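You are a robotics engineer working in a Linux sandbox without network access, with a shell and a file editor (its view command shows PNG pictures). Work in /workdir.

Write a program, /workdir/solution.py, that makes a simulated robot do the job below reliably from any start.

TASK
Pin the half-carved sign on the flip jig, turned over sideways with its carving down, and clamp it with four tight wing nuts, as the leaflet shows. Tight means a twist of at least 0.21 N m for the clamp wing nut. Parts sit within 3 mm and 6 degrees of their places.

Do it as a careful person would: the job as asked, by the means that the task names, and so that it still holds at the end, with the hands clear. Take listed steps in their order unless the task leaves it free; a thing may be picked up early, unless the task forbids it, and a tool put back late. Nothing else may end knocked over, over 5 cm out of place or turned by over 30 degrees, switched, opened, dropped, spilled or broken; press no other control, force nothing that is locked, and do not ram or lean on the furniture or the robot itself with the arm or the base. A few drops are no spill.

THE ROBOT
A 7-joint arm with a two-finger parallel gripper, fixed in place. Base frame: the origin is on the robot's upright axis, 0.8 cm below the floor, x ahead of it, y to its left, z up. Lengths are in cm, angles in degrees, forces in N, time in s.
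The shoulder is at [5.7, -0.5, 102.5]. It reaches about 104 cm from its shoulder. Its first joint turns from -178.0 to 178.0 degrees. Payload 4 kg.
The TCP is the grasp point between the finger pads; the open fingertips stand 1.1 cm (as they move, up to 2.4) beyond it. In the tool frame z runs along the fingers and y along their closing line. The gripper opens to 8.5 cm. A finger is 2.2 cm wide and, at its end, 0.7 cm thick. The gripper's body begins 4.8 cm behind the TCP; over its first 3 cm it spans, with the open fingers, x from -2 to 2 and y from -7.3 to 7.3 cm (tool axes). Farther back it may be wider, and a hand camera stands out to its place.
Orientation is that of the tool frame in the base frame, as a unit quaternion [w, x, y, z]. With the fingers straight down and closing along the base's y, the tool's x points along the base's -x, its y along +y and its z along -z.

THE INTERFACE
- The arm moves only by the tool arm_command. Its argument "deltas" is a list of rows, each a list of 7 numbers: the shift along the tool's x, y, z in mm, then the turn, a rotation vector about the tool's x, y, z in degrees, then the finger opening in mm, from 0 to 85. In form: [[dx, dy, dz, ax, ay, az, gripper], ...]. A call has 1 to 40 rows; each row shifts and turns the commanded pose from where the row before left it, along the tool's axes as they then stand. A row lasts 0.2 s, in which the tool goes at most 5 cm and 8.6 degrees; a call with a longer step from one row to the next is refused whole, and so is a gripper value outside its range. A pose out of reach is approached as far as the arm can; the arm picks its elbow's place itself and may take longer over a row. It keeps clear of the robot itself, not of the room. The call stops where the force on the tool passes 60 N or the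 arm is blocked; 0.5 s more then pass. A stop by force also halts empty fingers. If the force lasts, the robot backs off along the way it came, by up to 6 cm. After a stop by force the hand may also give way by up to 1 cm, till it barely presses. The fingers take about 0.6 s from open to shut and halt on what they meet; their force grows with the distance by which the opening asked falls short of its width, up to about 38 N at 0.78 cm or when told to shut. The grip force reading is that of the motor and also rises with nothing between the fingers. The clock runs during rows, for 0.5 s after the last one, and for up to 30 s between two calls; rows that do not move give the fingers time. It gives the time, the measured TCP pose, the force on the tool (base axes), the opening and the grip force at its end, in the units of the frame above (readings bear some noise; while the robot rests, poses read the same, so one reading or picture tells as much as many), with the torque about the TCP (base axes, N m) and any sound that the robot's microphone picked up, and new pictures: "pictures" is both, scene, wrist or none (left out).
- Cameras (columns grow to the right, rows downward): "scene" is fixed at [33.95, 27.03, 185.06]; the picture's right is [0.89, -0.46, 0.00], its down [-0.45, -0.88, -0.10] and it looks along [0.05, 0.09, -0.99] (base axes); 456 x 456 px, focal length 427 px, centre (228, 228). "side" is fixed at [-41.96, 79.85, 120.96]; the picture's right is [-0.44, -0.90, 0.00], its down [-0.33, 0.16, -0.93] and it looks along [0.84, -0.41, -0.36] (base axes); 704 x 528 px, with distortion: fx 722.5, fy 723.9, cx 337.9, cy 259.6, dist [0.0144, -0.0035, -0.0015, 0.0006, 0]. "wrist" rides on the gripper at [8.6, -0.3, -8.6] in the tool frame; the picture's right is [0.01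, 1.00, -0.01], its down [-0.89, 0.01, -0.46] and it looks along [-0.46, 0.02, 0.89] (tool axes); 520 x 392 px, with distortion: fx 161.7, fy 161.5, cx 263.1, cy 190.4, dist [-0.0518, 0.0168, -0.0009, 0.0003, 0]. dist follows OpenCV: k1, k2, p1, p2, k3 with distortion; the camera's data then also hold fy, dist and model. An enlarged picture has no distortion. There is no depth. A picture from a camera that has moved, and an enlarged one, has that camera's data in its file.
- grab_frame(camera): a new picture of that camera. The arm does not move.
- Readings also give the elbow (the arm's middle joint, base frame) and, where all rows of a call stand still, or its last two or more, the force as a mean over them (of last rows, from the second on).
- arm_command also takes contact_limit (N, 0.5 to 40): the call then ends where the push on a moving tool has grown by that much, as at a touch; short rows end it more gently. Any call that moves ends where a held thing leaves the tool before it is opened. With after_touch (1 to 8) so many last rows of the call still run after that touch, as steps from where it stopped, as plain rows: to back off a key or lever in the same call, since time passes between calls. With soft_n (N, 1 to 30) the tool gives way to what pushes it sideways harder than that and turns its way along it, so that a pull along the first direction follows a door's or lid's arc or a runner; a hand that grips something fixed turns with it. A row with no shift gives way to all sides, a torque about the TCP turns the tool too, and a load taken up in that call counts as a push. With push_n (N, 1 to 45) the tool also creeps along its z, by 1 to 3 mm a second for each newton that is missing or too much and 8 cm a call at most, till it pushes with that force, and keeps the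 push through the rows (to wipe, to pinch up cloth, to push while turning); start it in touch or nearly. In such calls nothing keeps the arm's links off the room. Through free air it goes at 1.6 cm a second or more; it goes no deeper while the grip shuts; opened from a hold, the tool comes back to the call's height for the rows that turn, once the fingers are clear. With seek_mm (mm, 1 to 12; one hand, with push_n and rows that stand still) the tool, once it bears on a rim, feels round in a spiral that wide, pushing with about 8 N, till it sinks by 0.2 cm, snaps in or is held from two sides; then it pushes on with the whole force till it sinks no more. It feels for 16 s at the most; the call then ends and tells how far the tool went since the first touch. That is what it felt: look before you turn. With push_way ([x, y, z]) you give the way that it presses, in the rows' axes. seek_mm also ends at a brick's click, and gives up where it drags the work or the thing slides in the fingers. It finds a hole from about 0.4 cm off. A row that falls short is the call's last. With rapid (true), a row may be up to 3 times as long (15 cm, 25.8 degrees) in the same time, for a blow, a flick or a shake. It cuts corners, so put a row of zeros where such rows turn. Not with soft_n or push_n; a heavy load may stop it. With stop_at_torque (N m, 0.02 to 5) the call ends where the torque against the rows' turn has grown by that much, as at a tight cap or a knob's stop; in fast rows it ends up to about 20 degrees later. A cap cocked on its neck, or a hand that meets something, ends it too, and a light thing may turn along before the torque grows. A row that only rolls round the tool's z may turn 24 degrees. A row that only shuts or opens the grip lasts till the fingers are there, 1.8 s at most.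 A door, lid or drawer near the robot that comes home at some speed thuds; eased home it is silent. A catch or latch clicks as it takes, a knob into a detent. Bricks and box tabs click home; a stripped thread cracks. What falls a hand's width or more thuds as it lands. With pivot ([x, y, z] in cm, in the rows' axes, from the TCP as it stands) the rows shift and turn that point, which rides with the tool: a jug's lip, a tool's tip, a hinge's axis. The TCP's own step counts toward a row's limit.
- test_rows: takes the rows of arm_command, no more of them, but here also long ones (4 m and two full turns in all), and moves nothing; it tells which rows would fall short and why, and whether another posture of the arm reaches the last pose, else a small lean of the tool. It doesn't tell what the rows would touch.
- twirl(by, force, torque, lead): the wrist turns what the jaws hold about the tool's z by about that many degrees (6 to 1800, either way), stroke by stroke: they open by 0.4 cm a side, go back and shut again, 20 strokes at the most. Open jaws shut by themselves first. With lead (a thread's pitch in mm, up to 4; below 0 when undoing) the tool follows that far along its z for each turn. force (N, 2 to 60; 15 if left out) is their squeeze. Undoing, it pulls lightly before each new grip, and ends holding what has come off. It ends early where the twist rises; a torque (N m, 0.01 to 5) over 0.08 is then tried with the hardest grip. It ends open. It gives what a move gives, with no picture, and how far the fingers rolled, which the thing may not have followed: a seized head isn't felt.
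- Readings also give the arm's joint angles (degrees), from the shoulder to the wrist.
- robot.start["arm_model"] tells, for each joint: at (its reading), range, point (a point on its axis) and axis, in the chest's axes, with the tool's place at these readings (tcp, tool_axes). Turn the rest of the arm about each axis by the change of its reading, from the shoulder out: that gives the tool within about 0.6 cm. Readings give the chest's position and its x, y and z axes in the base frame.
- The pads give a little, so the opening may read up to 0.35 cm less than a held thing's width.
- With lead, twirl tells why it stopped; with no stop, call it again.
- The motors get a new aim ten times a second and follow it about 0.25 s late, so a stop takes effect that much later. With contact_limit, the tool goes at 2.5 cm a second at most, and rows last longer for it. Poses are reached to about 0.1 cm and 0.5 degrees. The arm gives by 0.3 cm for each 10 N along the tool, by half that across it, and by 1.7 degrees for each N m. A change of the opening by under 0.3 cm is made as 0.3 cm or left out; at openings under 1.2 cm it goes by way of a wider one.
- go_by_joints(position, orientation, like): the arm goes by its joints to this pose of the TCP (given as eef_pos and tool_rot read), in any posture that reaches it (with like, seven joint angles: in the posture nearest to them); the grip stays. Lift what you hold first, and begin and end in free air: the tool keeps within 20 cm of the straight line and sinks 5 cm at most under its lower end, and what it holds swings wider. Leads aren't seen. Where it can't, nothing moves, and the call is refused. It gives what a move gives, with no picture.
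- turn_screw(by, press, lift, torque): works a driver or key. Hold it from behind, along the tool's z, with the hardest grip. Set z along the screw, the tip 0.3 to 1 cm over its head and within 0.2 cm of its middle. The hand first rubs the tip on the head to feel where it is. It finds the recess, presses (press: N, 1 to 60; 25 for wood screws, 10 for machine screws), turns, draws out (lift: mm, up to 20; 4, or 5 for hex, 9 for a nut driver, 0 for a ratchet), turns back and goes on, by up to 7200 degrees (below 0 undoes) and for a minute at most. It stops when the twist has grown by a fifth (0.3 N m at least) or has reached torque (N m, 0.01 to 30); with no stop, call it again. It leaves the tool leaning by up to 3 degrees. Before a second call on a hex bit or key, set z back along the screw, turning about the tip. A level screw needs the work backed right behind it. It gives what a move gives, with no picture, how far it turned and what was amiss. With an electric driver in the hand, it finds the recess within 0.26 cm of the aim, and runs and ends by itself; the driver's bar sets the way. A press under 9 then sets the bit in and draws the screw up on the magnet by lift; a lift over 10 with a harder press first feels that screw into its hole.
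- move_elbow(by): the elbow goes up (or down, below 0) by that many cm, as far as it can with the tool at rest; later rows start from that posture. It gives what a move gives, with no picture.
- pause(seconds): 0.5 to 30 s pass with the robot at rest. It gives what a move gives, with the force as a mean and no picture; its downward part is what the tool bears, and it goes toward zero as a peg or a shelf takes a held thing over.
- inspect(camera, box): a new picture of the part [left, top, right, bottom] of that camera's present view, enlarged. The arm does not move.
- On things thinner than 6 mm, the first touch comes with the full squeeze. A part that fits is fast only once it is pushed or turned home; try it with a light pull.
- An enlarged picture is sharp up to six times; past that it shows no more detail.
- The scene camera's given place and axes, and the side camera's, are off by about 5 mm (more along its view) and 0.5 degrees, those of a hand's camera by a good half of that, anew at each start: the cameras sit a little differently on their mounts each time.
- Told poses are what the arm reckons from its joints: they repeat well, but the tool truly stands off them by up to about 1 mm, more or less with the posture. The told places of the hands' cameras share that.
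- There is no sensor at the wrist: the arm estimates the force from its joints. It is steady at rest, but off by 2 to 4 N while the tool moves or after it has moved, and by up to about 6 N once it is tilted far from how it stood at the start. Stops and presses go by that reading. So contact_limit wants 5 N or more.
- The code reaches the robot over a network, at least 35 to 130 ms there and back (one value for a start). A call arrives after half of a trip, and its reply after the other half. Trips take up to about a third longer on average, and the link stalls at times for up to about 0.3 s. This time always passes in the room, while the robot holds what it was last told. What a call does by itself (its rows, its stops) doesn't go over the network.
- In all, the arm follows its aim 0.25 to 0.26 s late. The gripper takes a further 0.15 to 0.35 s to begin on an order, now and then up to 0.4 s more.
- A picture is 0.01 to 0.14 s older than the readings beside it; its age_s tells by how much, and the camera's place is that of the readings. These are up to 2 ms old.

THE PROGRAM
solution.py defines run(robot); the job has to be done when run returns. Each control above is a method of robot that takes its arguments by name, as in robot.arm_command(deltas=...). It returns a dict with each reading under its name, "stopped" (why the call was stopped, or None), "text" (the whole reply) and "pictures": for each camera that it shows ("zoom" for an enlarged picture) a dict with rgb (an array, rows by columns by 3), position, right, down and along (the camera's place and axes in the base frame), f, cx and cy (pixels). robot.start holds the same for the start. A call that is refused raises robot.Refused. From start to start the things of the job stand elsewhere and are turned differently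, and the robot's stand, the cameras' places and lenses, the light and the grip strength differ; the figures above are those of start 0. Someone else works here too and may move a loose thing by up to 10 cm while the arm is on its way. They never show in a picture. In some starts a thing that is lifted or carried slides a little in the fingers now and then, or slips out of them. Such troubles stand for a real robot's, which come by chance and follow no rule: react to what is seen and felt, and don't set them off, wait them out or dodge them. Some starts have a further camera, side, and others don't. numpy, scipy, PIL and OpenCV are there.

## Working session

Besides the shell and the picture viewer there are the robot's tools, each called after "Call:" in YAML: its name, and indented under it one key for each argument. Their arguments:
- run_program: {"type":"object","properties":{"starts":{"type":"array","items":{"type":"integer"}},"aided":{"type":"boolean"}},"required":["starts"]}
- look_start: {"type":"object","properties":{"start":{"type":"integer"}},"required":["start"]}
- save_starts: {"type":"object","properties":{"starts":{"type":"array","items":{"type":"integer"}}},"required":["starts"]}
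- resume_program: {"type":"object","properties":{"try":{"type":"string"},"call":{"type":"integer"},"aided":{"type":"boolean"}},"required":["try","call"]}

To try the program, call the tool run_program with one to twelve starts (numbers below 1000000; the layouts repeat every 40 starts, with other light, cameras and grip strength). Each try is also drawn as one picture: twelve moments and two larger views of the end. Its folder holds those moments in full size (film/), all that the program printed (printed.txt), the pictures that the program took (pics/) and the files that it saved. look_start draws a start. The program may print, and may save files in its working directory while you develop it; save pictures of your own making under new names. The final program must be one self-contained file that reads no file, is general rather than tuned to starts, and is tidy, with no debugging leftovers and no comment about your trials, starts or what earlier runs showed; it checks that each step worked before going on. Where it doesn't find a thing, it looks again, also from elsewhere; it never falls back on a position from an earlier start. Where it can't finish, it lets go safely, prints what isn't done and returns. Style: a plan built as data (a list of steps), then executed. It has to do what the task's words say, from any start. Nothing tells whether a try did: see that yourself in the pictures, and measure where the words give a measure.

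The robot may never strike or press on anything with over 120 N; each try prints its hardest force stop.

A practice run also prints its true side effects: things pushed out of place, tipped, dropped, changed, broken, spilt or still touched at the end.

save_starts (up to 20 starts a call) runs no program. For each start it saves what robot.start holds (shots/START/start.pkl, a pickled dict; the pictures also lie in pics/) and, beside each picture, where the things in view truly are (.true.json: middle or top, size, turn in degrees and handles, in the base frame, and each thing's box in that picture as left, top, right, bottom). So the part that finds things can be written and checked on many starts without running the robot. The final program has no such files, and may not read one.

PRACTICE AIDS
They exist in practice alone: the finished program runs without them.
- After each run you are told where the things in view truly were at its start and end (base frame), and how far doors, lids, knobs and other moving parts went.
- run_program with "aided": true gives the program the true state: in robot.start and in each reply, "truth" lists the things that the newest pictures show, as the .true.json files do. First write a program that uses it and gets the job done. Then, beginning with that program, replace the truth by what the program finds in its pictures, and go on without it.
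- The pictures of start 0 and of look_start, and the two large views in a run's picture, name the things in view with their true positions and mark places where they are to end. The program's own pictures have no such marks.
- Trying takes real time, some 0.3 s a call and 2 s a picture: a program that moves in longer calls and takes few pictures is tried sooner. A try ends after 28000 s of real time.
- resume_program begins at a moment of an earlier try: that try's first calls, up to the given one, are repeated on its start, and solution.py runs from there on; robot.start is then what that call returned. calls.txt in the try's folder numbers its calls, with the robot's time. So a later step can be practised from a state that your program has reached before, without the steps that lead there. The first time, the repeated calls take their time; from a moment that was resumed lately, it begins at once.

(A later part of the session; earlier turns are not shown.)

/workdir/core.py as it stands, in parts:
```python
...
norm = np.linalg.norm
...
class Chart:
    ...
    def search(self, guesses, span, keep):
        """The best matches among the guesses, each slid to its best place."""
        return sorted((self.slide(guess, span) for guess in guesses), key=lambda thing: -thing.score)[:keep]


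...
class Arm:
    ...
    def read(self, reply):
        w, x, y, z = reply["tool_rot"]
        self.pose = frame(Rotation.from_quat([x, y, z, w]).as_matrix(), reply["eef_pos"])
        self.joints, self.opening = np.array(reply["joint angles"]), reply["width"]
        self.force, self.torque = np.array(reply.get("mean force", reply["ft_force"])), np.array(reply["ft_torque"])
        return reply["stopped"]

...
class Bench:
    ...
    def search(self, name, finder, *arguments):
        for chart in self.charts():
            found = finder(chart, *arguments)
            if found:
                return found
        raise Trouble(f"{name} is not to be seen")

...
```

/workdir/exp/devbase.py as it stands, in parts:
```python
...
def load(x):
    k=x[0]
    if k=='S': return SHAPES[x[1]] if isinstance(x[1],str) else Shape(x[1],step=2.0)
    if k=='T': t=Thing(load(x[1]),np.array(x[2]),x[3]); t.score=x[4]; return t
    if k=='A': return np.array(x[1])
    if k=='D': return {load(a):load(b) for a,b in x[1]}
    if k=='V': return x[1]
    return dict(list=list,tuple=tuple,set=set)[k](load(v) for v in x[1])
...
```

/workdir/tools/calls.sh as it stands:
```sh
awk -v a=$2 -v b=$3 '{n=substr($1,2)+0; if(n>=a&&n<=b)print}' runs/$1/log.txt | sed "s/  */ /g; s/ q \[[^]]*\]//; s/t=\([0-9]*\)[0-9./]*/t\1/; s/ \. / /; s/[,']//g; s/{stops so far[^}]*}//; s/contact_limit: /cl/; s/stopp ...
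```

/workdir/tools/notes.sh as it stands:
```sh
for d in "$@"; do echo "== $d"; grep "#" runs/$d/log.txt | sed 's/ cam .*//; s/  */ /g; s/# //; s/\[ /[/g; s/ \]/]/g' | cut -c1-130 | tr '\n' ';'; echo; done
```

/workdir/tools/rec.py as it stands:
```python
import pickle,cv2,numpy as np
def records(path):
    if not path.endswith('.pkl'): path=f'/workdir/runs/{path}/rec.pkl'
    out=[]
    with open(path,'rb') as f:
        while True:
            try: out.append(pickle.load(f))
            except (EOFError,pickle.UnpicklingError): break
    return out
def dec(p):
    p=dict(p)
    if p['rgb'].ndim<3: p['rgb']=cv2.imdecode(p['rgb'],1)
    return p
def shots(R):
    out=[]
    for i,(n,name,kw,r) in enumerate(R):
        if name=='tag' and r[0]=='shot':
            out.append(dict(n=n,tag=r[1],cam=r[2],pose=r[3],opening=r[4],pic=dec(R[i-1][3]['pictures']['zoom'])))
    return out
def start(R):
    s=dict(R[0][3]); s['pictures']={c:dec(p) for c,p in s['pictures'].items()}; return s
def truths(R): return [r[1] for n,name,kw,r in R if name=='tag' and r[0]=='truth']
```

```bash
cd /workdir && sed -i 's/s\/contact_limit: \/cl\/;/s\/contact_limit: \/cl\/; s\/ push_way: \\[[^]]*\\]\/\/;/' tools/calls.sh && bash tools/calls.sh 025_start0 66 86 130; bash tools/notes.sh 025_start5 025_start16 | cut -c1-600
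```

```text
[66] arm 3 t79 [46.89 52.91 85.66] F [-2.0 0.0 0.1] M [-0.23 -0.28 -0.03] w 0.61 
[67] arm 1 t80 [46.77 53.0 85.17] F [-3.0 0.5 0.4] M [-0.28 -0.47 0.07] w 0.61 
[68] arm 1 t80 [46.8 52.98 85.18] F [-2.9 0.5 0.4] M [-0.27 -0.45 0.06] w 0.61 
[69] arm 8 {push_n: 14} t83 [46.93 53.0 84.43] F [-3.2 -1.9 14.0] M [-0.51 -0.23 0.0] w 0.61 
[70] arm 9 {push_n: 22} t85 [47.07 53.21 83.77] F [-1.1 -0.1 19.5] M [-0.24 0.0 0.0] w 0.61 
[71] arm 9 {push_n: 6} t87 [47.07 53.21 83.77] F [2.1 4.4 5.3] M [-0.05 -0.12 0.0] w 0.61 
[72] arm 2 t89 [47.07 53.2 83.76] F [-0.9 0.6 0.4] M [-0.24 -0.04 0.03] w 1.8 
[73] arm 4 t90 [46.81 52.98 86.72] F [-1.3 -0.3 -0.6] M [-0.06 -0.12 -0.09] w 1.8 
[74] arm 1 t91 [46.78 52.93 88.35] F [0.0 -0.1 -1.8] M [-0.23 0.16 0.0] w 1.8 
[75] arm 2 t92 [46.81 52.95 88.4] F [-0.4 -0.5 -0.8] M [-0.19 0.24 -0.12] w 0.0 
[76] arm 1 t93 [46.76 52.97 87.57] F [-1.3 -0.9 -0.2] M [0.04 -0.2 0.11] w 0.0 
[77] arm 11 {cl7} t96 [46.93 52.97 86.58] F [-0.8 -0.9 0.5] M [-0.12 -0.1 0.02] w 0.0 ! 8: the force on the tool changed by as muc
[78] arm 8 {push_n: 10} t98 [46.85 52.99 86.54] F [-2.0 -2.0 9.0] M [-0.07 -0.03 0.08] w 0.0 
[79] arm 9 {push_n: 20} t100 [46.89 53.04 86.51] F [-4.8 -6.0 20.6] M [-0.13 -0.03 0.06] w 0.0 
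[80] arm 9 {push_n: 30} t103 [46.9 53.03 86.51] F [-5.2 -7.5 30.4] M [-0.05 -0.08 0.01] w 0.0 
[81] arm 9 {push_n: 38} t105 [46.91 53.03 86.5] F [-5.6 -6.9 37.8] M [-0.1 -0.13 -0.04] w 0.0 
[82] arm 9 {push_n: 45} t107 [46.91 53.01 86.49] F [-5.3 -6.5 44.8] M [-0.02 -0.13 -0.08] w 0.0 
[83] arm 4 t109 [46.93 53.07 86.56] F [-1.2 -2.1 1.0] M [0.02 0.05 -0.01] w 0.0 ! 4: the arm was blocked; the commanded pose is no
[84] arm 4 t111 [46.94 53.08 86.54] F [-1.0 -1.2 3.8] M [0.0 0.05 -0.04] w 0.0 
[85] arm 2 t111 [46.86 52.96 89.19] F [-1.5 -0.3 -0.6] M [-0.19 -0.06 -0.15] w 0.0 
[85] # proud 0.76
[85] # TROUBLE a pin isnt home in its hole
[85] # STATE trouble
[86] arm 2 t113 [46.91 52.95 89.15] F [-2.0 0.0 -0.8] M [-0.32 -0.07 -0.23] w 0.99 
== 025_start5
[31] STATE find the things;[66] CHECK pin sc=0.74 tilt=0.0/0 ERR [-0.02 0.05 -0.01] 88;[78] whole 0.75 0.75 [-0. 0. -0.02];[100] proud 0.47;[100] TROUBLE a pin isn't home in its hole;[100] STATE trouble;[131] proud -0.14;[131] STATE put in pin 1;[166] CHECK pin sc=0.75 tilt=0.0/0 ERR [-0.12 0.09 -0.05] 89;[178] whole 0.79 0.79 [0. 0. 0.02];[204] proud 0.63;[204] TROUBLE a pin isn't home in its hole;[204] STATE trouble;[235] proud -0.1;[235] STATE put in pin 2;[236] plan 26 False 20.47 81.53;[241] CHECK sign sc=0.81 tilt=0.4/0 ERR [-0.14 0.07 -0.02] -0;[241] CHECK ? sc=0.33 tilt=0.0/0 ERR [-0.5
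== 025_start16
[29] STATE find the things;[59] CHECK pin sc=0.69 tilt=0.7/0 ERR [-0. -0.08 -0.05] -11;[71] whole 0.81 0.81 [0. 0. 0.];[95] proud -0.02;[95] STATE put in pin 1;[102] CHECK pin sc=0.66 tilt=0.7/0 ERR [0.02 -0.05 -0.07] -115;[114] whole 0.83 0.83 [-0. 0. 0.01];[137] proud 0.7;[137] TROUBLE a pin isn't home in its hole;[137] STATE trouble;[168] proud 0.52;[168] TROUBLE a pin isn't home in its hole;[168] STATE trouble;[198] proud -0.02;[198] STATE put in pin 2;[199] plan 18 True 19.34 92.34;[204] CHECK sign sc=0.73 tilt=0.1/0 ERR [0.07 -0.02 -0.1] 0;[204] CHECK ? sc=0.50 tilt=0.0/0 ERR [-0.36 0.29
```

```bash
cd /workdir && cat > tools/track.py <<'E'
"""track.py RUN name a b : truth of the thing nearest to the tool, in jig-centred base axes"""
import sys; sys.path.append('/workdir/tools')
from rec import records
import numpy as np
run,name,a,b=sys.argv[1],sys.argv[2],int(sys.argv[3]),int(sys.argv[4]); last=None
for n,k,kw,r in records(run):
    if a<=n<=b and isinstance(r,dict) and r.get('truth') and 'eef_pos' in r:
        c=[t for t in r['truth'] if name in t['name']]
        if not c: continue
        t=min(c,key=lambda t:np.linalg.norm(np.array(t['centre'])-r['eef_pos']))
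        s=(t['centre'],t['yaw'],t['tilt'])
        if s!=last or len(sys.argv)>5: print(n,{k:v for k,v in kw.items() if k in('push_n','contact_limit')},r['eef_pos'],r['ft_force'],*s)
        last=s
E
python3 tools/track.py 025_start0 pin 66 110; echo; python3 tools/track.py 025_start2 pin 76 100;  echo; python3 tools/track.py 025_start5 pin 79 131
```

```text
66 {} [46.89, 52.91, 85.66] [-2.0, 0.0, 0.1] [46.9, 53.0, 83.4] 146.0 1
67 {} [46.77, 53.0, 85.17] [-3.0, 0.5, 0.4] [46.8, 53.0, 82.9] 146.0 1
69 {'push_n': 14} [46.93, 53.0, 84.43] [-3.2, -1.9, 14.0] [46.9, 53.1, 82.2] 147.0 4
70 {'push_n': 22} [47.07, 53.21, 83.77] [-1.1, -0.1, 19.5] [47.0, 53.2, 82.1] 147.0 9
77 {'contact_limit': 7} [46.93, 52.97, 86.58] [-0.8, -0.9, 0.5] [47.0, 53.2, 82.1] 147.0 10
79 {'push_n': 20} [46.89, 53.04, 86.51] [-4.8, -6.0, 20.6] [47.1, 53.2, 82.1] 147.0 11
80 {'push_n': 30} [46.9, 53.03, 86.51] [-5.2, -7.5, 30.4] [47.1, 53.2, 82.1] 146.0 12
83 {} [46.93, 53.07, 86.56] [-1.2, -2.1, 1.0] [47.0, 53.2, 82.1] 146.0 10
91 {} [23.79, -25.39, 107.83] [-0.1, 1.1, -0.9] [53.9, 17.1, 77.4] 160.0 0
102 {} [46.77, 53.01, 96.31] [-1.8, -0.5, -2.3] [47.0, 53.2, 82.1] 146.0 10
105 {'contact_limit': 7} [46.74, 52.86, 86.27] [-1.3, -1.2, 1.3] [47.1, 53.2, 82.2] 147.0 11
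106 {'push_n': 10} [46.75, 52.94, 86.02] [-3.2, -2.9, 9.5] [47.1, 53.3, 82.2] 146.0 14
107 {'push_n': 20} [47.0, 53.18, 85.99] [-1.4, -0.4, 19.0] [47.3, 53.4, 82.2] 146.0 20
108 {'push_n': 30} [47.36, 53.53, 85.79] [0.2, 2.5, 28.1] [47.5, 53.6, 82.1] 145.0 30
109 {'push_n': 6} [46.76, 52.92, 83.57] [-3.6, -0.5, 6.7] [48.1, 54.1, 80.9] 134.0 90

76 {} [47.77, 51.02, 84.62] [-0.2, 1.9, 0.0] [47.8, 51.0, 82.4] 22.0 1
77 {} [47.79, 51.03, 84.17] [0.3, 1.3, 0.6] [47.8, 51.0, 82.0] 22.0 1
78 {'push_n': 14} [47.78, 51.04, 83.7] [-1.6, -3.4, 13.5] [47.8, 51.0, 81.5] 22.0 1
79 {'push_n': 22} [47.82, 51.05, 83.34] [-5.1, -6.1, 21.6] [47.8, 51.0, 81.2] 24.0 2
86 {'contact_limit': 7} [47.73, 51.04, 85.56] [-0.3, 0.3, 3.6] [47.8, 51.1, 81.2] 24.0 4
87 {'push_n': 10} [47.75, 51.07, 85.53] [-0.9, 0.0, 10.5] [47.9, 51.1, 81.1] 24.0 5
88 {'push_n': 20} [47.89, 51.21, 85.48] [-1.2, -1.0, 20.3] [47.9, 51.1, 81.1] 24.0 8
89 {'push_n': 30} [47.91, 51.22, 85.47] [-3.8, -3.6, 30.4] [47.9, 51.1, 81.1] 24.0 9
90 {'push_n': 38} [47.9, 51.23, 85.46] [-4.2, -5.2, 37.3] [47.9, 51.2, 81.1] 24.0 9
94 {} [47.86, 51.19, 85.52] [-1.3, -1.9, 7.3] [47.9, 51.1, 81.1] 24.0 7

79 {} [40.94, 44.93, 84.07] [-0.3, -2.7, -0.8] [41.0, 44.8, 81.9] 59.0 1
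80 {} [40.96, 44.94, 83.59] [0.6, -1.1, -1.6] [41.1, 44.8, 81.4] 59.0 1
81 {'push_n': 14} [40.97, 44.9, 83.08] [-2.9, -4.9, 14.7] [41.1, 44.8, 80.9] 59.0 1
82 {'push_n': 22} [40.96, 44.91, 82.79] [-5.8, -6.6, 22.0] [41.1, 44.8, 80.6] 60.0 1
89 {'contact_limit': 7} [40.96, 44.85, 85.11] [-0.3, -2.4, -1.1] [41.1, 44.9, 80.6] 60.0 2
90 {'push_n': 10} [41.1, 45.05, 85.03] [-1.2, -1.4, 10.2] [41.2, 44.9, 80.6] 60.0 6
91 {'push_n': 20} [41.21, 45.13, 85.01] [-1.7, -2.8, 20.2] [41.2, 45.0, 80.6] 60.0 8
92 {'push_n': 30} [41.26, 45.12, 85.0] [-2.9, -5.4, 30.6] [41.2, 45.0, 80.6] 59.0 9
93 {'push_n': 38} [41.27, 45.11, 84.99] [-2.9, -7.2, 38.0] [41.3, 45.0, 80.6] 59.0 9
96 {} [41.25, 45.08, 84.98] [-1.9, -6.0, 49.0] [41.3, 45.0, 80.6] 58.0 9
97 {} [41.27, 45.08, 84.97] [-3.0, -6.2, 52.0] [41.3, 45.0, 80.6] 58.0 8
98 {'push_n': 22} [40.99, 44.69, 84.73] [0.4, -0.5, 22.1] [41.1, 44.8, 80.3] 59.0 2
99 {'push_n': 6} [40.81, 44.45, 84.74] [1.0, -1.7, 5.8] [41.1, 44.7, 80.3] 59.0 3
106 {} [23.76, -25.41, 106.1] [0.3, -1.0, 0.0] [44.9, 10.4, 75.8] 34.0 0
117 {} [40.91, 44.84, 94.54] [-0.8, -2.8, -2.1] [41.1, 44.7, 80.3] 59.0 3
121 {'push_n': 10} [41.06, 44.89, 84.74] [-0.6, -3.7, 10.5] [41.1, 44.7, 80.3] 59.0 2
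122 {'push_n': 20} [41.18, 45.01, 84.74] [-2.6, -2.9, 20.0] [41.1, 44.8, 80.3] 59.0 2
123 {'push_n': 30} [41.23, 45.14, 84.71] [-3.9, -5.1, 31.1] [41.2, 44.9, 80.3] 59.0 4
125 {'push_n': 45} [41.22, 45.11, 84.67] [-4.8, -6.6, 44.6] [41.2, 44.9, 80.2] 59.0 4
127 {} [41.18, 45.06, 84.57] [-4.8, -6.0, 48.0] [41.1, 44.8, 80.2] 59.0 3
128 {} [41.09, 45.02, 84.15] [-3.8, -2.5, 43.8] [41.1, 44.8, 79.7] 59.0 2
129 {'push_n': 22} [41.0, 44.9, 84.14] [0.0, 1.4, 22.5] [41.1, 44.8, 79.7] 59.0 1
130 {'push_n': 6} [40.84, 44.63, 84.13] [1.8, 3.0, 6.4] [41.0, 44.7, 79.7] 59.0 3
```

```bash
cd /workdir && bash tools/notes.sh 025_start5 | cut -c560-4000; bash tools/notes.sh 025_start16 | cut -c560-4000
```

```text
241] CHECK ? sc=0.33 tilt=0.0/0 ERR [-0.51 -0.53 -0.08] -180;[242] plan 26 False 0.72 0.56;[246] pinch 2.05 2.61;[250] sign [0.88 0.86] moved [0.1 0.27 -0.27] [0.14 -0.45 -0.64];[250] CHECK sign sc=0.00 tilt=24.8/25 ERR [-0.12 -0.01 0.18] -0;[255] down 1.33 1.82 [-1.8 -8.1 15.];[259] plan 12 True 22.49 78.74;[265] CHECK sign sc=0.76 tilt=0.2/0 ERR [-0.21 0.09 -0.] 1;[265] CHECK ? sc=0.36 tilt=0.0/0 ERR [-0.68 -0.48 -0.05] -180;[266] plan 12 True 0.34 0.55;[270] pinch 1.4 1.82;[274] sign [0.92 0.9] moved [0.13 0.27 -0.24] [-0. -0.29 0.64];[274] CHECK sign sc=0.00 tilt=11.2/11 ERR [-0.12 -0.03 0.17] -0;[281] jig [0.85 0.73] [0.01 0.01 0.];[281] sign [0.95 0.88] moved [-0.19 -0.36 0.09] [-0.11 0.61 -0.29];[288] jig [0.86 0.73] [-0. -0. 0.];[288] sign [0.95 0.86] moved [-0.03 0.03 0.01] [-0.08 -0.16 -0.08];[292] jig [0.85 0.75] [0. 0. 0.];[292] sign [0.95 0.85] moved [-0.01 -0.02 -0.02] [0.05 0.01 -0.03];[293] lift 2.06 0;[300] on jig 0.95 0.9 [-0.05 -0.02 0.01];[305] proud -0.1;[305] STATE turn the sign over onto the pins;[339] CHECK clamp sc=0.94 tilt=0.4/0 ERR [-0. 0.12 -0.06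] 180;[351] whole 0.74 0.72 [-0. 0. -0.07];[360] whole 0.73 0.71 [0. -0. -0.];[360] clamp 0.94 [0. -0.02 -0.] [-0.18 -0.05 -0.03];[360] STATE put on clamp 1;[367] CHECK clamp sc=0.92 tilt=0.3/0 ERR [-0.05 0.08 -0.02] 180;[380] whole 0.71 0.65 [0. -0. 0.02];[393] whole 0.66 0.62 [0. -0.01 -0.06];[393] clamp 0.93 [0.03 -0.02 0.04] [-0.06 0.11 -0.04];[393] STATE put on clamp 2;[401] CHECK clamp sc=0.93 tilt=0.1/0 ERR [-0.02 0.11 -0.1] -180;[413] whole 0.81 0.59 [0.02 0.01 -0.03];[422] whole 0.77 0.73 [0.02 0.01 -0.04];[422] clamp 0.86 [-0.01 0.02 0.03] [0.12 -0.05 0.35];[422] STATE put on clamp 3;[430] CHECK clamp sc=0.90 tilt=0.2/0 ERR [-0.13 0.05 -0.11] 180;[442] whole 0.81 0.59 [0.01 0. -0.01];[451] whole 0.76 0.72 [0.01 0. -0.01];[451] clamp 0.84 [0.01 0.08 -0.01] [-0.13 -0.36 -0.38];[451] STATE put on clamp 4;[462] CHECK nut sc=0.74 tilt=1.9/0 ERR [-0.04 0.01 -0.04] 0;[474] whole 0.76 0.27 [-0. -0.02 0.02];[478] started [-0.01 0.08 -0.34];[499] tq -0.1;[500] tq -0.02;[501] tq 0.01;[502] tq 0.26;[503] tq 0.18;[504] tq -0.02;[505] tq 0.02;[506] tq 0.2;[507] tq 0.05;[508] tq 0.0;[509] tq 0.12;[510] tq 0.08;[511] tq 0.15;[512] tq 0.05;[513] tq 0.06;[514] tq 0.17;[515] tq 0.08;[516] tq 0.13;[517] tq -0.03;[518] tq 0.15;[519] tq 0.12;[520] tq 0.09;[521] tq 0.13;[534] tq 0.02;[535] tq 0.55;[536] tq 0.73;[536] tight 9 -0.11;[542] whole 0.7 0.7 [-0. 0. -0.04];[542] clamp 0.82 [0.01 -0.06 0.02] [-0.25 -0.05 6.32];[542] TROUBLE a clamp has shifted under its nut;[542] STATE trouble;[560] tq 0.54;[561] tq 1.15;[561] tight 0 0.35;[567] whole 0.69 0.69 [-0. 0. -0.02];[567] clamp 0.81 [0.04 -0.06 0.01] [-0.19 -0.14 6.3];[567] TROUBLE a clamp has shifted under its nut;[567] STATE trouble;[585] tq 0.36;[586] tq 0.54;[587] tq 0.48;[588] tq 0.53;[589] tq 0.41;[590] tq 0.37;[591] tq 0.44;[592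] tq 0.49;[593] tq 0.27;[594] tq 0.18;[595] tq 0.16;[596] tq 0.23;[597] tq 0.37;[598] tq 0.3;[599] tq 0.42;[600] tq 0.27;[601] tq 0.35;[602] tq 0.39;[603] tq 0.38;[604] tq 0.22;[605] tq 0.42;[606] tq 0.25;[607] tq 0.19;[653] TROUBLE a nut doesn't get tight;[653] STATE trouble;[712] CHECK nut sc=0.70 tilt=1.6/0 ERR [-0.06 0.07 0.] -0;[725] whole 0.72 0.24 [-0.01 0.05 -0.02];[738] started [-0.28 -0.28 0.48];[745] whole 0.72 0.24 [0. 0.04 -0.04];[758] started [-0.07 0.28 0.49];[765] whole 0.73 0.24 [0.01 0.04 -0.03];[778] started [-0.06 0.1 0.

HECK ? sc=0.50 tilt=0.0/0 ERR [-0.36 0.29 -0.07] 180;[205] plan 26 True 0.59 7.87;[209] pinch 2.04 2.51;[213] sign [0.94 0.87] moved [0.2 0.17 -0.22] [-0.08 0.55 0.45];[213] CHECK sign sc=0.00 tilt=25.0/25 ERR [0.02 -0.05 0.12] -1;[219] jig [0.8 0.72] [0.01 0.01 0.];[219] sign [0.82 0.78] moved [0.11 -0.2 0.04] [0. -0.62 0.22];[222] jig [0.8 0.73] [0. 0. 0.];[222] sign [0.82 0.79] moved [-0.02 0.01 0.03] [-0.16 -0.25 -0.02];[225] jig [0.79 0.73] [-0. -0. 0.];[225] sign [0.82 0.8] moved [-0. -0.01 -0.01] [0.04 0.15 -0.04];[230] lift 1.5 0;[236] on jig 0.96 0.89 [-0.01 -0.05 0.04];[241] proud -0.02;[241] STATE turn the sign over onto the pins;[267] CHECK clamp sc=0.92 tilt=0.6/0 ERR [-0.02 -0.09 -0.07] 180;[279] whole 0.84 0.78 [0. 0. 0.02];[292] whole 0.77 0.71 [0.01 0. 0.01];[292] clamp 0.85 [-0.04 0.08 -0.] [-0.18 0.12 -0.26];[292] STATE put on clamp 1;[299] CHECK clamp sc=0.83 tilt=0.0/0 ERR [0.02 -0.09 -0.05] 179;[311] whole 0.85 0.79 [0. -0. -0.01];[322] whole 0.8 0.74 [0.01 0. 0.01];[322] clamp 0.86 [0.03 -0.02 0.01] [-0.08 0.02 -0.01];[322] STATE put on clamp 2;[330] CHECK clamp sc=0.93 tilt=5.4/5 ERR [-0.04 -0.11 -0.12] 180;[343] whole 0.71 0.65 [0.01 -0. 0.01];[353] whole 0.66 0.63 [0.02 -0. -0.03];[353] clamp 0.91 [0.01 0.02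 0.02] [0.1 -0.13 0.12];[353] STATE put on clamp 3;[361] CHECK clamp sc=0.89 tilt=0.5/0 ERR [0.01 -0.08 -0.1] 180;[374] whole 0.82 0.78 [0.01 -0.01 -0.03];[393] whole 0.73 0.79 [0.01 -0. -0.02];[393] clamp 0.92 [0.03 -0.04 -0.03] [0.17 0.24 -0.71];[393] STATE put on clamp 4;[400] CHECK nut sc=0.70 tilt=1.5/0 ERR [0. -0.06 -0.14] -1;[413] whole 0.64 0.63 [0.01 -0.01 -0.02];[417] started [-0.05 -0. -0.23];[453] tq 0.31;[454] tq 0.5;[455] tq 0.24;[456] tq 0.25;[457] tq 0.37;[458] tq 0.41;[459] tq 0.36;[460] tq 0.21;[461] tq 0.17;[462] tq 0.09;[463] tq 0.15;[464] tq 0.22;[465] tq 0.25;[466] tq 0.3;[467] tq 0.28;[468] tq 0.35;[469] tq 0.42;[485] TROUBLE a nut doesn't get tight;[485] STATE trouble;[544] CHECK nut sc=0.67 tilt=1.6/0 ERR [-0.04 -0.13 -0.11] 0;[557] whole 0.64 0.71 [0. 0.01 -0.02];[570] started [0.25 0.02 0.47];[577] whole 0.65 0.71 [0. 0. -0.05];[590] started [0.26 -0.16 0.49];[597] whole 0.64 0.7 [0. 0. -0.04];[609] started [0.29 -0.12 0.54];[614] TROUBLE a nut doesn't take its thread;[614] STATE trouble;[679] CHECK nut sc=0.67 tilt=1.2/0 ERR [-0.01 -0.14 -0.12] -0;[692] whole 0.67 0.74 [0. 0. -0.03];[705] started [0.18 0.02 0.49];[712] whole 0.64 0.71 [0. 0. -0.03];[725] started [0.22 -0.02 0.52];[732] whole 0.65 0.71 [0. 0. -0.03];[745] started [0.14 -0.26 0.56];[750] TROUBLE a nut doesn't take its thread;[750] STATE trouble;[815] CHECK nut sc=0.68 tilt=1.3/0 ERR [0.01 -0.12 -0.16] 0;[828] whole 0.66 0.74 [0. 0. -0.03];[841] started [0.16 -0.18 0.48];[848] whole 0.65 0.71 [0. 0. -0.04];[859] started [0.36 -0.02 0.49];[866] whole 0.65 0.71 [0. 0. -0.02];[879] started [0.27 -0.18 0.53];[884] TROUBLE a nut doesn't take its thread;[884] STATE trouble;[949] CHECK nut sc=0.69 tilt=1.3/0 ERR [0. -0.13 -0.15] -0;[962] whole 0.67 0.73 [0.01 0. -0.03];[975] started [0.2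 0.02 0.5];[982] whole 0.66 0.72 [0. 0. -0.02];[992] started [0.2 -0.01 0.5];[999] whole 0.63 0.7 [0. 0.01 -0.03];[1012] started [0.29 -0.13 0.52];[1017] TROUBLE a nut doesn't take its thread;[1017] STATE trouble;[1027] TRUE sign [0. 0. 0.55] -180 180 ;[1027] TRUE pin [-0.03 6.69 0.55] -140 0 ;[1027] TRUE pin [-0.01 -6.55 0.55] -3 1 ;[1027] TRUE clamp [-3.73 -10.11 0.85] -179 0 ;[102
```

```bash
cd /workdir && cat > /tmp/nut.py <<'E'
import sys; sys.path.append('/workdir/tools')
from rec import records
import numpy as np
from scipy.spatial.transform import Rotation
run,a,b=sys.argv[1],int(sys.argv[2]),int(sys.argv[3])
for n,k,kw,r in records(run):
    if a<=n<=b and isinstance(r,dict) and r.get('truth') and 'eef_pos' in r:
        near=lambda s:min([t for t in r['truth'] if s in t['name']],key=lambda t:np.linalg.norm(np.array(t['centre'])-r['eef_pos']),default=dict(centre='?',yaw='?',tilt='?'))
        w,x,y,z=r['tool_rot']; R=Rotation.from_quat([x,y,z,w]).as_matrix(); N,J,C=near('nut'),near('jig'),near('toe')
        s=' '.join(map(str,(n,len(kw.get('deltas',())),r['eef_pos'],round(np.degrees(np.arctan2(R[1,0],R[0,0]))),'w',r['width'],'F',[round(f) for f in r['ft_force']],r['ft_torque'][2],'N',N['centre'],N['yaw'],N['tilt'],'C',C['yaw'],'J',J['centre'][:2],J['yaw'],'!' if r['stopped'] else '')))
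        print(s.replace(',','').replace('.0 ',' '))
E
python3 /tmp/nut.py 025_start5 476 512; python3 /tmp/nut.py 025_start16 415 457 | sed -n '1,8p;22,40p'
```

```text
476 1 [46.39 44 84.98] 145 w 3.07 F [-2 -1 -2] -0.03 N [46.4 44 83.0] -125 2 C -50 J [35.7 40.3] -50 
477 8 [46.43 44.04 84.5] 145 w 3.07 F [-4 -2 6] 0.03 N [46.5 44 82.5] -125 0 C -50 J [35.7 40.3] -50 
478 24 [46.39 44.12 84.37] -95 w 3.07 F [-5 -4 6] 0.12 N [46.5 44 82.5] -5 0 C -50 J [35.7 40.3] -50 
479 2 [46.39 44.12 84.37] -95 w 4.19 F [-2 -4 -2] 0.08 N [46.5 44 82.5] -5 0 C -50 J [35.7 40.3] -50 
480 15 [46.41 43.98 83.96] 31 w 4.19 F [-1 -3 -2] 0.05 N [46.5 44 82.5] -5 0 C -50 J [35.7 40.3] -50 
481 21 [46.32 44.09 84.9] 175 w 4.19 F [-2 -3 0] 0.25 N [46.5 44 82.5] -5 0 C -50 J [35.7 40.3] -50 
482 1 [46.31 44.11 84.78] 175 w 4.19 F [-2 -3 0] 0.22 N [46.5 44 82.5] -5 0 C -50 J [35.7 40.3] -50 
483 9 [46.25 44.19 84.78] -5 w 1.71 F [0 -2 0] 0.04 N [46.5 44 82.4] -161 0 C -50 J [35.7 40.3] -50 
484 9 [46.29 44.06 84.71] 175 w 4.19 F [-2 -2 0] 0.08 N [46.5 44 82.4] -161 0 C -50 J [35.7 40.3] -50 
485 1 [46.28 44.09 84.75] 175 w 4.19 F [-2 -2 0] 0.08 N [46.5 44 82.4] -161 0 C -50 J [35.7 40.3] -50 
486 9 [46.27 44.14 84.71] -5 w 1.71 F [0 -3 -1] 0.09 N [46.5 44 82.3] 21 0 C -50 J [35.7 40.3] -50 
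487 9 [46.28 44.08 84.65] 175 w 4.25 F [-1 -2 -2] 0.14 N [46.5 44 82.3] 21 0 C -50 J [35.7 40.3] -50 
488 1 [46.26 44.1 84.65] 175 w 4.25 F [0 -2 -1] 0.05 N [46.5 44 82.3] 21 0 C -50 J [35.7 40.3] -50 
489 9 [46.31 44.1 84.64] -5 w 1.71 F [-1 -3 -1] -0.15 N [46.5 44 82.3] -157 0 C -50 J [35.7 40.3] -50 
490 9 [46.4 44.06 84.59] 175 w 4.25 F [-1 -2 1] 0.09 N [46.5 44 82.3] -157 0 C -50 J [35.7 40.3] -50 
491 1 [46.37 44.09 84.59] 175 w 4.19 F [-1 -2 1] 0.1 N [46.5 44 82.3] -157 0 C -50 J [35.7 40.3] -50 
492 9 [46.3 44.12 84.51] -5 w 1.71 F [0 -4 0] 0.18 N [46.5 44 82.2] 22 0 C -50 J [35.7 40.3] -50 
493 9 [46.31 44.07 84.49] 175 w 4.25 F [-2 -2 -2] 0.14 N [46.5 44 82.2] 22 0 C -50 J [35.7 40.3] -50 
494 1 [46.31 44.07 84.49] 175 w 4.25 F [-3 -2 -2] 0.15 N [46.5 44 82.2] 22 0 C -50 J [35.7 40.3] -50 
495 9 [46.32 44 84.33] -5 w 1.71 F [-2 -3 1] 0.06 N [46.5 44 82.1] -158 0 C -50 J [35.7 40.3] -50 
496 9 [46.25 44.03 84.45] 175 w 4.25 F [-2 -1 1] -0.09 N [46.5 44 82.1] -158 0 C -50 J [35.7 40.3] -50 
497 1 [46.26 44.15 84.45] 175 w 4.25 F [-1 -2 -1] -0.13 N [46.5 44 82.1] -158 0 C -50 J [35.7 40.3] -50 
498 9 [46.3 44.08 84.49] 161 w 1.71 F [0 -3 -1] 0.02 N [46.5 44 82.1] -173 0 C -50 J [35.7 40.3] -50 !
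499 4 [46.3 44.09 84.13] 154 w 1.77 F [-3 -6 11] -0.1 N [46.5 44 82.1] -178 0 C -50 J [35.7 40.3] -50 
500 4 [46.29 44.09 84.13] 147 w 1.71 F [-3 -4 9] -0.02 N [46.5 44 82.1] 175 0 C -50 J [35.7 40.3] -50 
501 4 [46.3 44.11 84.12] 140 w 1.77 F [-3 -3 11] 0.01 N [46.5 44 82.1] 168 0 C -50 J [35.7 40.3] -50 
502 4 [46.3 44.1 84.12] 133 w 1.77 F [-1 -6 11] 0.26 N [46.5 44 82.1] 161 0 C -50 J [35.7 40.3] -50 
503 4 [46.3 44.11 84.12] 126 w 1.71 F [0 -3 9] 0.18 N [46.5 44 82.1] 154 0 C -50 J [35.7 40.3] -50 
504 4 [46.31 44.11 84.12] 119 w 1.71 F [-2 -4 10] -0.02 N [46.5 44 82.1] 148 0 C -50 J [35.7 40.3] -50 
505 4 [46.31 44.12 84.11] 112 w 1.71 F [-1 -5 10] 0.02 N [46.5 44 82.1] 140 0 C -50 J [35.7 40.3] -50 
506 4 [46.31 44.12 84.11] 105 w 1.71 F [0 -4 11] 0.2 N [46.5 44 82.1] 133 0 C -50 J [35.7 40.3] -50 
507 4 [46.32 44.12 84.11] 98 w 1.71 F [-3 -4 8] 0.05 N [46.5 44 82.1] 126 0 C -50 J [35.7 40.3] -50 
508 4 [46.32 44.11 84.1] 91 w 1.71 F [0 -5 11] 0 N [46.5 44 82.1] 119 0 C -50 J [35.7 40.3] -50 
509 4 [46.33 44.12 84.1] 84 w 1.71 F [-1 -3 12] 0.12 N [46.5 44 82.1] 113 0 C -50 J [35.7 40.3] -50 
510 4 [46.33 44.12 84.1] 77 w 1.71 F [0 -4 10] 0.08 N [46.5 44 82.1] 105 0 C -50 J [35.7 40.3] -50 
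511 4 [46.33 44.12 84.1] 70 w 1.71 F [-1 -2 8] 0.15 N [46.5 44 82.1] 98 0 C -50 J [35.7 40.3] -50 
512 4 [46.32 44.11 84.09] 63 w 1.71 F [-1 -4 11] 0.05 N [46.5 44 82.1] 92 0 C -50 J [35.7 40.3] -50 
415 1 [28.98 31.54 84.45] 154 w 2.84 F [0 -1 -1] 0.07 N [28.8 31.6 82.6] -116 2 C 109 J [39.3 31.3] 109 
416 8 [28.94 31.56 84.03] 154 w 2.84 F [-2 -2 7] 0.13 N [28.8 31.6 82.2] -116 0 C 109 J [39.3 31.3] 109 
417 24 [28.92 31.56 83.92] -86 w 2.84 F [-2 -2 4] 0.1 N [28.8 31.6 82.1] 5 0 C 109 J [39.3 31.3] 109 
418 2 [28.92 31.56 83.92] -86 w 4.2 F [0 -1 0] 0.07 N [28.8 31.6 82.1] 4 0 C 109 J [39.3 31.3] 109 
419 14 [28.93 31.57 83.65] 33 w 4.2 F [1 2 1] 0.21 N [28.8 31.6 82.1] 4 0 C 109 J [39.3 31.3] 109 
420 22 [28.87 31.6 84.57] -176 w 4.2 F [1 0 0] 0.13 N [28.8 31.6 82.1] 4 0 C 109 J [39.3 31.3] 109 
421 1 [28.91 31.63 84.53] -176 w 4.2 F [3 0 -1] 0.07 N [28.8 31.6 82.1] 4 0 C 109 J [39.3 31.3] 109 
422 9 [28.93 31.62 84.48] 4 w 1.64 F [0 -2 0] 0.1 N [28.8 31.6 82.1] -148 0 C 109 J [39.3 31.3] 109 
436 1 [28.87 31.62 84.12] -176 w 4.16 F [0 1 -1] 0.03 N [28.8 31.6 81.8] -154 0 C 109 J [39.3 31.3] 109 
437 9 [28.75 31.51 84.07] 4 w 1.6 F [1 -2 2] 0.11 N [28.8 31.6 81.8] 33 0 C 109 J [39.3 31.3] 109 
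438 9 [28.88 31.57 84.06] -175 w 4.2 F [1 1 1] 0.1 N [28.8 31.6 81.8] 33 0 C 109 J [39.3 31.3] 109 
439 1 [28.86 31.66 84.07] -176 w 4.2 F [2 0 -1] 0.15 N [28.8 31.6 81.8] 33 0 C 109 J [39.3 31.3] 109 
443 9 [28.84 31.63 83.95] 4 w 1.6 F [0 1 1] 0.16 N [28.8 31.6 81.7] 27 0 C 109 J [39.3 31.3] 109 
444 9 [28.91 31.6 83.99] -175 w 4.2 F [0 0 0] -0.02 N [28.8 31.6 81.7] 27 0 C 109 J [39.3 31.3] 109 
445 1 [28.81 31.64 83.89] -176 w 4.2 F [1 0 0] -0.03 N [28.8 31.6 81.7] 27 0 C 109 J [39.3 31.3] 109 
446 9 [28.71 31.52 83.83] 4 w 1.6 F [0 -2 0] 0.1 N [28.8 31.6 81.6] -146 0 C 109 J [39.3 31.3] 109 
447 9 [28.95 31.53 83.82] -176 w 4.2 F [1 0 0] 0.07 N [28.8 31.6 81.6] -146 0 C 109 J [39.3 31.3] 109 
448 1 [28.89 31.68 83.97] -176 w 4.2 F [0 0 -1] 0.05 N [28.8 31.6 81.6] -146 0 C 109 J [39.3 31.3] 109 
449 9 [28.72 31.62 83.86] 4 w 1.64 F [1 -1 1] 0.14 N [28.8 31.6 81.5] 28 0 C 109 J [39.3 31.3] 109 
450 9 [28.72 31.69 83.83] -176 w 4.24 F [2 1 -1] 0.08 N [28.8 31.6 81.5] 28 0 C 109 J [39.3 31.3] 109 
451 1 [28.93 31.64 83.93] -176 w 4.24 F [1 0 0] 0.12 N [28.8 31.6 81.5] 28 0 C 109 J [39.3 31.3] 109 
452 9 [28.79 31.9 83.8] 93 w 1.53 F [0 2 0] 0.24 N [28.8 31.6 81.5] -59 0 C 109 J [39.3 31.3] 109 !
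453 4 [28.82 32.01 83.62] 86 w 1.6 F [0 2 12] 0.31 N [28.8 31.6 81.5] -61 0 C 109 J [39.4 31.3] 109 
454 4 [28.85 32.16 83.61] 79 w 1.68 F [0 5 11] 0.5 N [28.8 31.6 81.5] -63 0 C 109 J [39.4 31.3] 109 
455 4 [28.9 32.22 83.62] 75 w 1.76 F [0 1 4] 0.24 N [28.9 31.6 81.5] -63 0 C 109 J [39.4 31.3] 109 !
456 4 [28.97 32.34 83.58] 69 w 1.83 F [-1 2 10] 0.25 N [28.9 31.6 81.5] -63 0 C 109 J [39.4 31.3] 109 
457 4 [29.09 32.44 83.59] 61 w 1.92 F [-1 3 11] 0.37 N [28.9 31.6 81.5] -63 0 C 109 J [39.4 31.3] 109 
```

```bash
cd /workdir && cat > tools/callno.py <<'E'
"""callno.py RUN spyN... : number in calls.txt"""
import sys,re; sys.path.append('/workdir/tools')
from rec import records
run=sys.argv[1]; R=records(run); L=open(f'/workdir/runs/{run}/calls.txt').read().splitlines()
for n in map(int,sys.argv[2:]):
    t=[r[3]['clock'] for r in R if r[0]<=n and isinstance(r[3],dict) and 'eef_pos' in r[3]][-1]
    near=[l for l in L if (m:=re.search(r'([0-9.]+) s',l)) and abs(float(m.group(1))-t)<1.2]
    print(n,t,[l[:60] for l in near[:4]])
E
head -c 400 runs/025_start16/calls.txt; wc -l runs/025_start16/calls.txt; python3 tools/callno.py 025_start16 393 451; python3 /tmp/nut.py 025_start16 458 474;  python3 /tmp/nut.py 025_start5 531 538
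```

```text
1 2.6 s arm_command
2 5.1 s arm_command
3 5.2 s inspect
4 6.4 s inspect
5 7.8 s inspect
6 9.1 s arm_command
7 12.9 s go_by_joints
8 13.9 s arm_command
9 13.9 s inspect
10 14.4 s inspect
11 17.4 s arm_command
12 17.5 s inspect
13 20.6 s arm_command
14 20.6 s inspect
15 20.7 s inspect
16 21.5 s arm_command
17 24.4 s arm_command
18 24.5 s inspect
19 27.9 s arm_command
20 29.0 s arm_command
21 33.6 s 1027 runs/025_start16/calls.txt
393 539.5 ['390 538.6 s arm_command', '391 539.5 s arm_command', '392 539.7 s inspect', '393 540.0 s inspect']
451 673.0 ['451 673.0 s arm_command']
458 4 [29.2 32.55 83.61] 55 w 1.92 F [1 4 10] 0.41 N [28.9 31.6 81.5] -63 0 C 109 J [39.4 31.3] 109 
459 4 [29.33 32.57 83.59] 47 w 2 F [3 6 9] 0.36 N [28.9 31.6 81.5] -64 0 C 109 J [39.4 31.3] 109 
460 4 [29.52 32.59 83.6] 40 w 2 F [6 5 9] 0.21 N [28.9 31.6 81.5] -64 0 C 109 J [39.4 31.3] 109 
461 4 [29.66 32.55 83.6] 33 w 1.96 F [9 4 8] 0.17 N [28.9 31.6 81.5] -64 0 C 109 J [39.4 31.3] 109 
462 4 [29.98 32.27 83.65] 26 w 1.44 F [0 0 1] 0.09 N [28.8 31.6 81.5] -64 0 C 109 J [39.3 31.3] 109 !
463 4 [30.15 32.27 83.58] 18 w 1.48 F [2 -4 11] 0.15 N [28.8 31.6 81.5] -64 0 C 109 J [39.3 31.3] 109 
464 4 [30.3 32.25 83.6] 12 w 1.48 F [6 -4 9] 0.22 N [28.8 31.6 81.5] -64 0 C 109 J [39.3 31.3] 109 
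465 4 [30.45 32.18 83.61] 4 w 1.48 F [7 -5 11] 0.25 N [28.8 31.6 81.5] -64 0 C 109 J [39.3 31.3] 109 
466 4 [30.56 32.13 83.61] -2 w 1.48 F [10 -5 10] 0.3 N [28.8 31.6 81.5] -64 0 C 109 J [39.3 31.3] 109 
467 4 [30.61 32.12 83.61] -10 w 1.48 F [11 -6 10] 0.28 N [28.7 31.7 81.5] -64 0 C 109 J [39.3 31.3] 109 
468 4 [30.66 32.15 83.61] -16 w 1.48 F [11 -6 10] 0.35 N [28.6 31.8 81.5] -64 0 C 109 J [39.1 31.4] 109 
469 4 [30.64 32.18 83.61] -23 w 1.44 F [11 -6 9] 0.42 N [28.4 32 81.5] -65 0 C 108 J [38.9 31.5] 108 
470 9 [29.93 32.5 83.26] 157 w 4.2 F [-2 3 1] 0.01 N [30.5 28.3 81.5] -56 0 C 117 J [40.9 29.5] 117 
471 4 [28.98 31.57 83.83] -176 w 4.24 F [2 4 -1] 0.15 N [30.6 27.9 81.5] -55 0 C 118 J [41 29.2] 118 
473 9 [28.87 31.44 83.82] -176 w 4.24 F [-4 0 0] 0.02 N [31 27.8 81.5] -55 0 C 118 J [41.4 29.2] 118 
474 1 [28.85 31.44 83.82] -176 w 4.24 F [-3 -1 -2] -0.03 N [31 27.8 81.5] -55 0 C 118 J [41.4 29.2] 118 
531 9 [46.33 44.11 84.17] 175 w 4.25 F [-2 -2 0] 0.06 N [46.5 44 81.9] -159 0 C -44 J [35.7 40.3] -50 
532 1 [46.26 44.06 84.32] 175 w 4.25 F [-1 -2 0] 0.11 N [46.5 44 81.9] -159 0 C -44 J [35.7 40.3] -50 
533 9 [46.37 44.12 84.29] 32 w 1.61 F [-1 -2 0] -0.02 N [46.5 44 81.8] 55 0 C -44 J [35.7 40.3] -50 !
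534 4 [46.43 44.19 83.81] 25 w 1.77 F [-3 -3 10] 0.02 N [46.5 44 81.8] 55 0 C -44 J [35.7 40.3] -50 
535 4 [46.51 44.21 83.81] 19 w 2.01 F [0 -2 11] 0.55 N [46.5 44 81.8] 55 0 C -44 J [35.7 40.3] -50 
536 4 [46.62 44.23 83.8] 12 w 2.11 F [-1 -2 12] 0.73 N [46.5 44 81.8] 53 0 C -44 J [35.7 40.3] -50 
537 2 [46.51 44.23 83.8] 23 w 1.77 F [-2 0 -1] -0.05 N [46.5 44 81.8] 53 0 C -44 J [35.7 40.3] -50 !
538 2 [46.51 44.23 83.79] 23 w 2.91 F [-2 -1 -1] 0.13 N [46.5 44 81.8] 53 0 C -44 J [35.7 40.3] -50 
```

```bash
cd /workdir && python3 /tmp/nut.py 025_start5 519 531; ls runs | tail -22 | tr '\n' ' '; grep -h "TRUE clamp\|# clamp" runs/02[234]*/log.txt | cut -c1-90 | head -30
```

```text
519 4 [46.38 44.12 84.06] 14 w 1.71 F [-2 -4 10] 0.12 N [46.5 44 82.1] 43 0 C -50 J [35.7 40.3] -50 
520 4 [46.37 44.12 84.05] 7 w 1.77 F [-3 -3 10] 0.09 N [46.5 44 82.1] 36 0 C -50 J [35.7 40.3] -50 
521 4 [46.38 44.12 84.05] 0 w 1.71 F [-4 -4 11] 0.13 N [46.5 44 82.1] 29 0 C -50 J [35.7 40.3] -50 
522 9 [46.24 44.06 83.35] -180 w 4.25 F [-2 -3 -2] 0.17 N [46.5 44 82.1] 29 0 C -44 J [35.7 40.3] -50 
523 1 [46.39 44.16 84.33] 175 w 4.25 F [-1 -2 -1] 0.02 N [46.5 44 82.1] 29 0 C -44 J [35.7 40.3] -50 
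524 9 [46.35 44.15 84.35] -6 w 1.71 F [-1 -2 1] 0.08 N [46.5 44 82.0] -158 0 C -44 J [35.7 40.3] -50 
525 9 [46.44 44.05 84.28] 175 w 4.25 F [-2 -3 0] 0 N [46.5 44 82.0] -158 0 C -44 J [35.7 40.3] -50 
526 1 [46.32 44.03 84.26] 175 w 4.25 F [-1 -2 0] -0.05 N [46.5 44 82.0] -158 0 C -44 J [35.7 40.3] -50 
527 9 [46.34 44.07 84.24] -5 w 1.71 F [0 -2 -2] 0.07 N [46.5 44 81.9] 24 0 C -44 J [35.7 40.3] -50 
528 9 [46.37 44.12 84.27] 175 w 4.25 F [0 -2 -1] 0.16 N [46.5 44 81.9] 24 0 C -44 J [35.7 40.3] -50 
529 1 [46.3 44.05 84.23] 175 w 4.25 F [-3 -4 -1] -0.03 N [46.5 44 81.9] 24 0 C -44 J [35.7 40.3] -50 
530 9 [46.39 44.05 84.1] -5 w 1.71 F [-1 -1 0] 0.01 N [46.5 44 81.9] -159 0 C -44 J [35.7 40.3] -50 
531 9 [46.33 44.11 84.17] 175 w 4.25 F [-2 -2 0] 0.06 N [46.5 44 81.9] -159 0 C -44 J [35.7 40.3] -50 
016_start7 017_start4 018_start4 019_start0 019_start10 019_start19 019_start45 019_start56 020_start10 020_start16 020_start19 020_start2 020_start3 020_start5 021_start19 022_start19 023_start19 024_start19 025_start0 025_start16 025_start2 025_start5 [89] # TRUE clamp [ -3.81 -10.     0.9 ] 179 0 
[89] # TRUE clamp [-3.76 10.13  0.9 ] -1 0 
[89] # TRUE clamp [  3.77 -10.     0.9 ] -180 0 
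[89] # TRUE clamp [ 3.88 10.07  0.9 ] 0 0 
[80] # clamp 0.88 [ 0.04 -0.11  0.03] [-0.56 -0.04 -0.07]
[250] # clamp 0.88 [ 0.02 -0.   -0.03] [ 0.25 -0.01 -0.7 ]
[603] # TRUE clamp [ -3.77 -10.11   0.9 ] 180 0 
[603] # TRUE clamp [-3.74 10.1   0.9 ] -1 0 
[603] # TRUE clamp [ 3.82 -9.9   0.9 ] 180 0 
[603] # TRUE clamp [ 3.84 10.04  0.9 ] 0 0 
```

```bash
cd /workdir && python3 - <<'E'
import pickle
s=pickle.load(open('shots/0/start.pkl','rb')); print(s['arm_model']['range'])
E
awk '{n=substr($1,2)+0; if(n>=415&&n<=424)print}' runs/025_start16/log.txt | sed 's/.*t=/t=/; s/F .* w/w/' | cut -c1-120; python3 - <<'E'
import sys; sys.path.append('/workdir/tools')
from rec import records
for r in records('025_start16'):
    if r[0] in (452,455) and isinstance(r[3],dict): print(r[3]['stopped'])
E
```

```text
[[-175.0, 175.0], [-126.0, 126.0], [-175.0, 175.0], [2.0, 145.0], [-175.0, 175.0], [-117.0, 117.0], [-175.0, 175.0]]
t=571.4/617 [28.98, 31.54, 84.45] w 2.84 q [36, 30, -22, 113, 14, 40, 88]  {'stops so far': 1}
t=573.5/621 [28.94, 31.56, 84.03] w 2.84 q [36, 30, -22, 114, 14, 39, 87]  {'stops so far': 1}
t=580.3/635 [28.92, 31.56, 83.92] w 2.84 q [82, 32, 41, 116, -33, 44, -106]  {'stops so far': 1}
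[417] # started [-0.05 -0.   -0.23]
t=581.9/637 [28.92, 31.56, 83.92] w 4.2 q [82, 32, 41, 116, -33, 44, -106]  {'stops so far': 1}
t=585.2/639 [28.93, 31.57, 83.65] w 4.2 q [57, 28, 6, 115, -8, 38, -12]  {'stops so far': 1}
t=590.2/642 [28.87, 31.6, 84.57] w 4.2 q [30, 32, -33, 113, 25, 43, 106]  {'stops so far': 1}
t=590.9/642 [28.91, 31.63, 84.53] w 4.2 q [30, 32, -33, 113, 25, 43, 106]  {'stops so far': 1}
t=594.4/646 [28.93, 31.62, 84.48] w 1.64 q [100, 47, 74, 116, -53, 61, 3]  {'stops so far': 1}
t=597.8/649 [28.97, 31.64, 84.48] w 4.24 q [16, 42, -58, 112, 46, 53, 86]  {'stops so far': 1}
t=598.6/649 [28.84, 31.56, 84.31] w 4.24 q [16, 42, -58, 112, 46, 52, 86]  {'stops so far': 1}
stopped in row 7: the torque grew by the amount asked; the commanded pose is now the measured one
stopped in row 3: the held thing left the tool; the commanded pose is now the measured one
```

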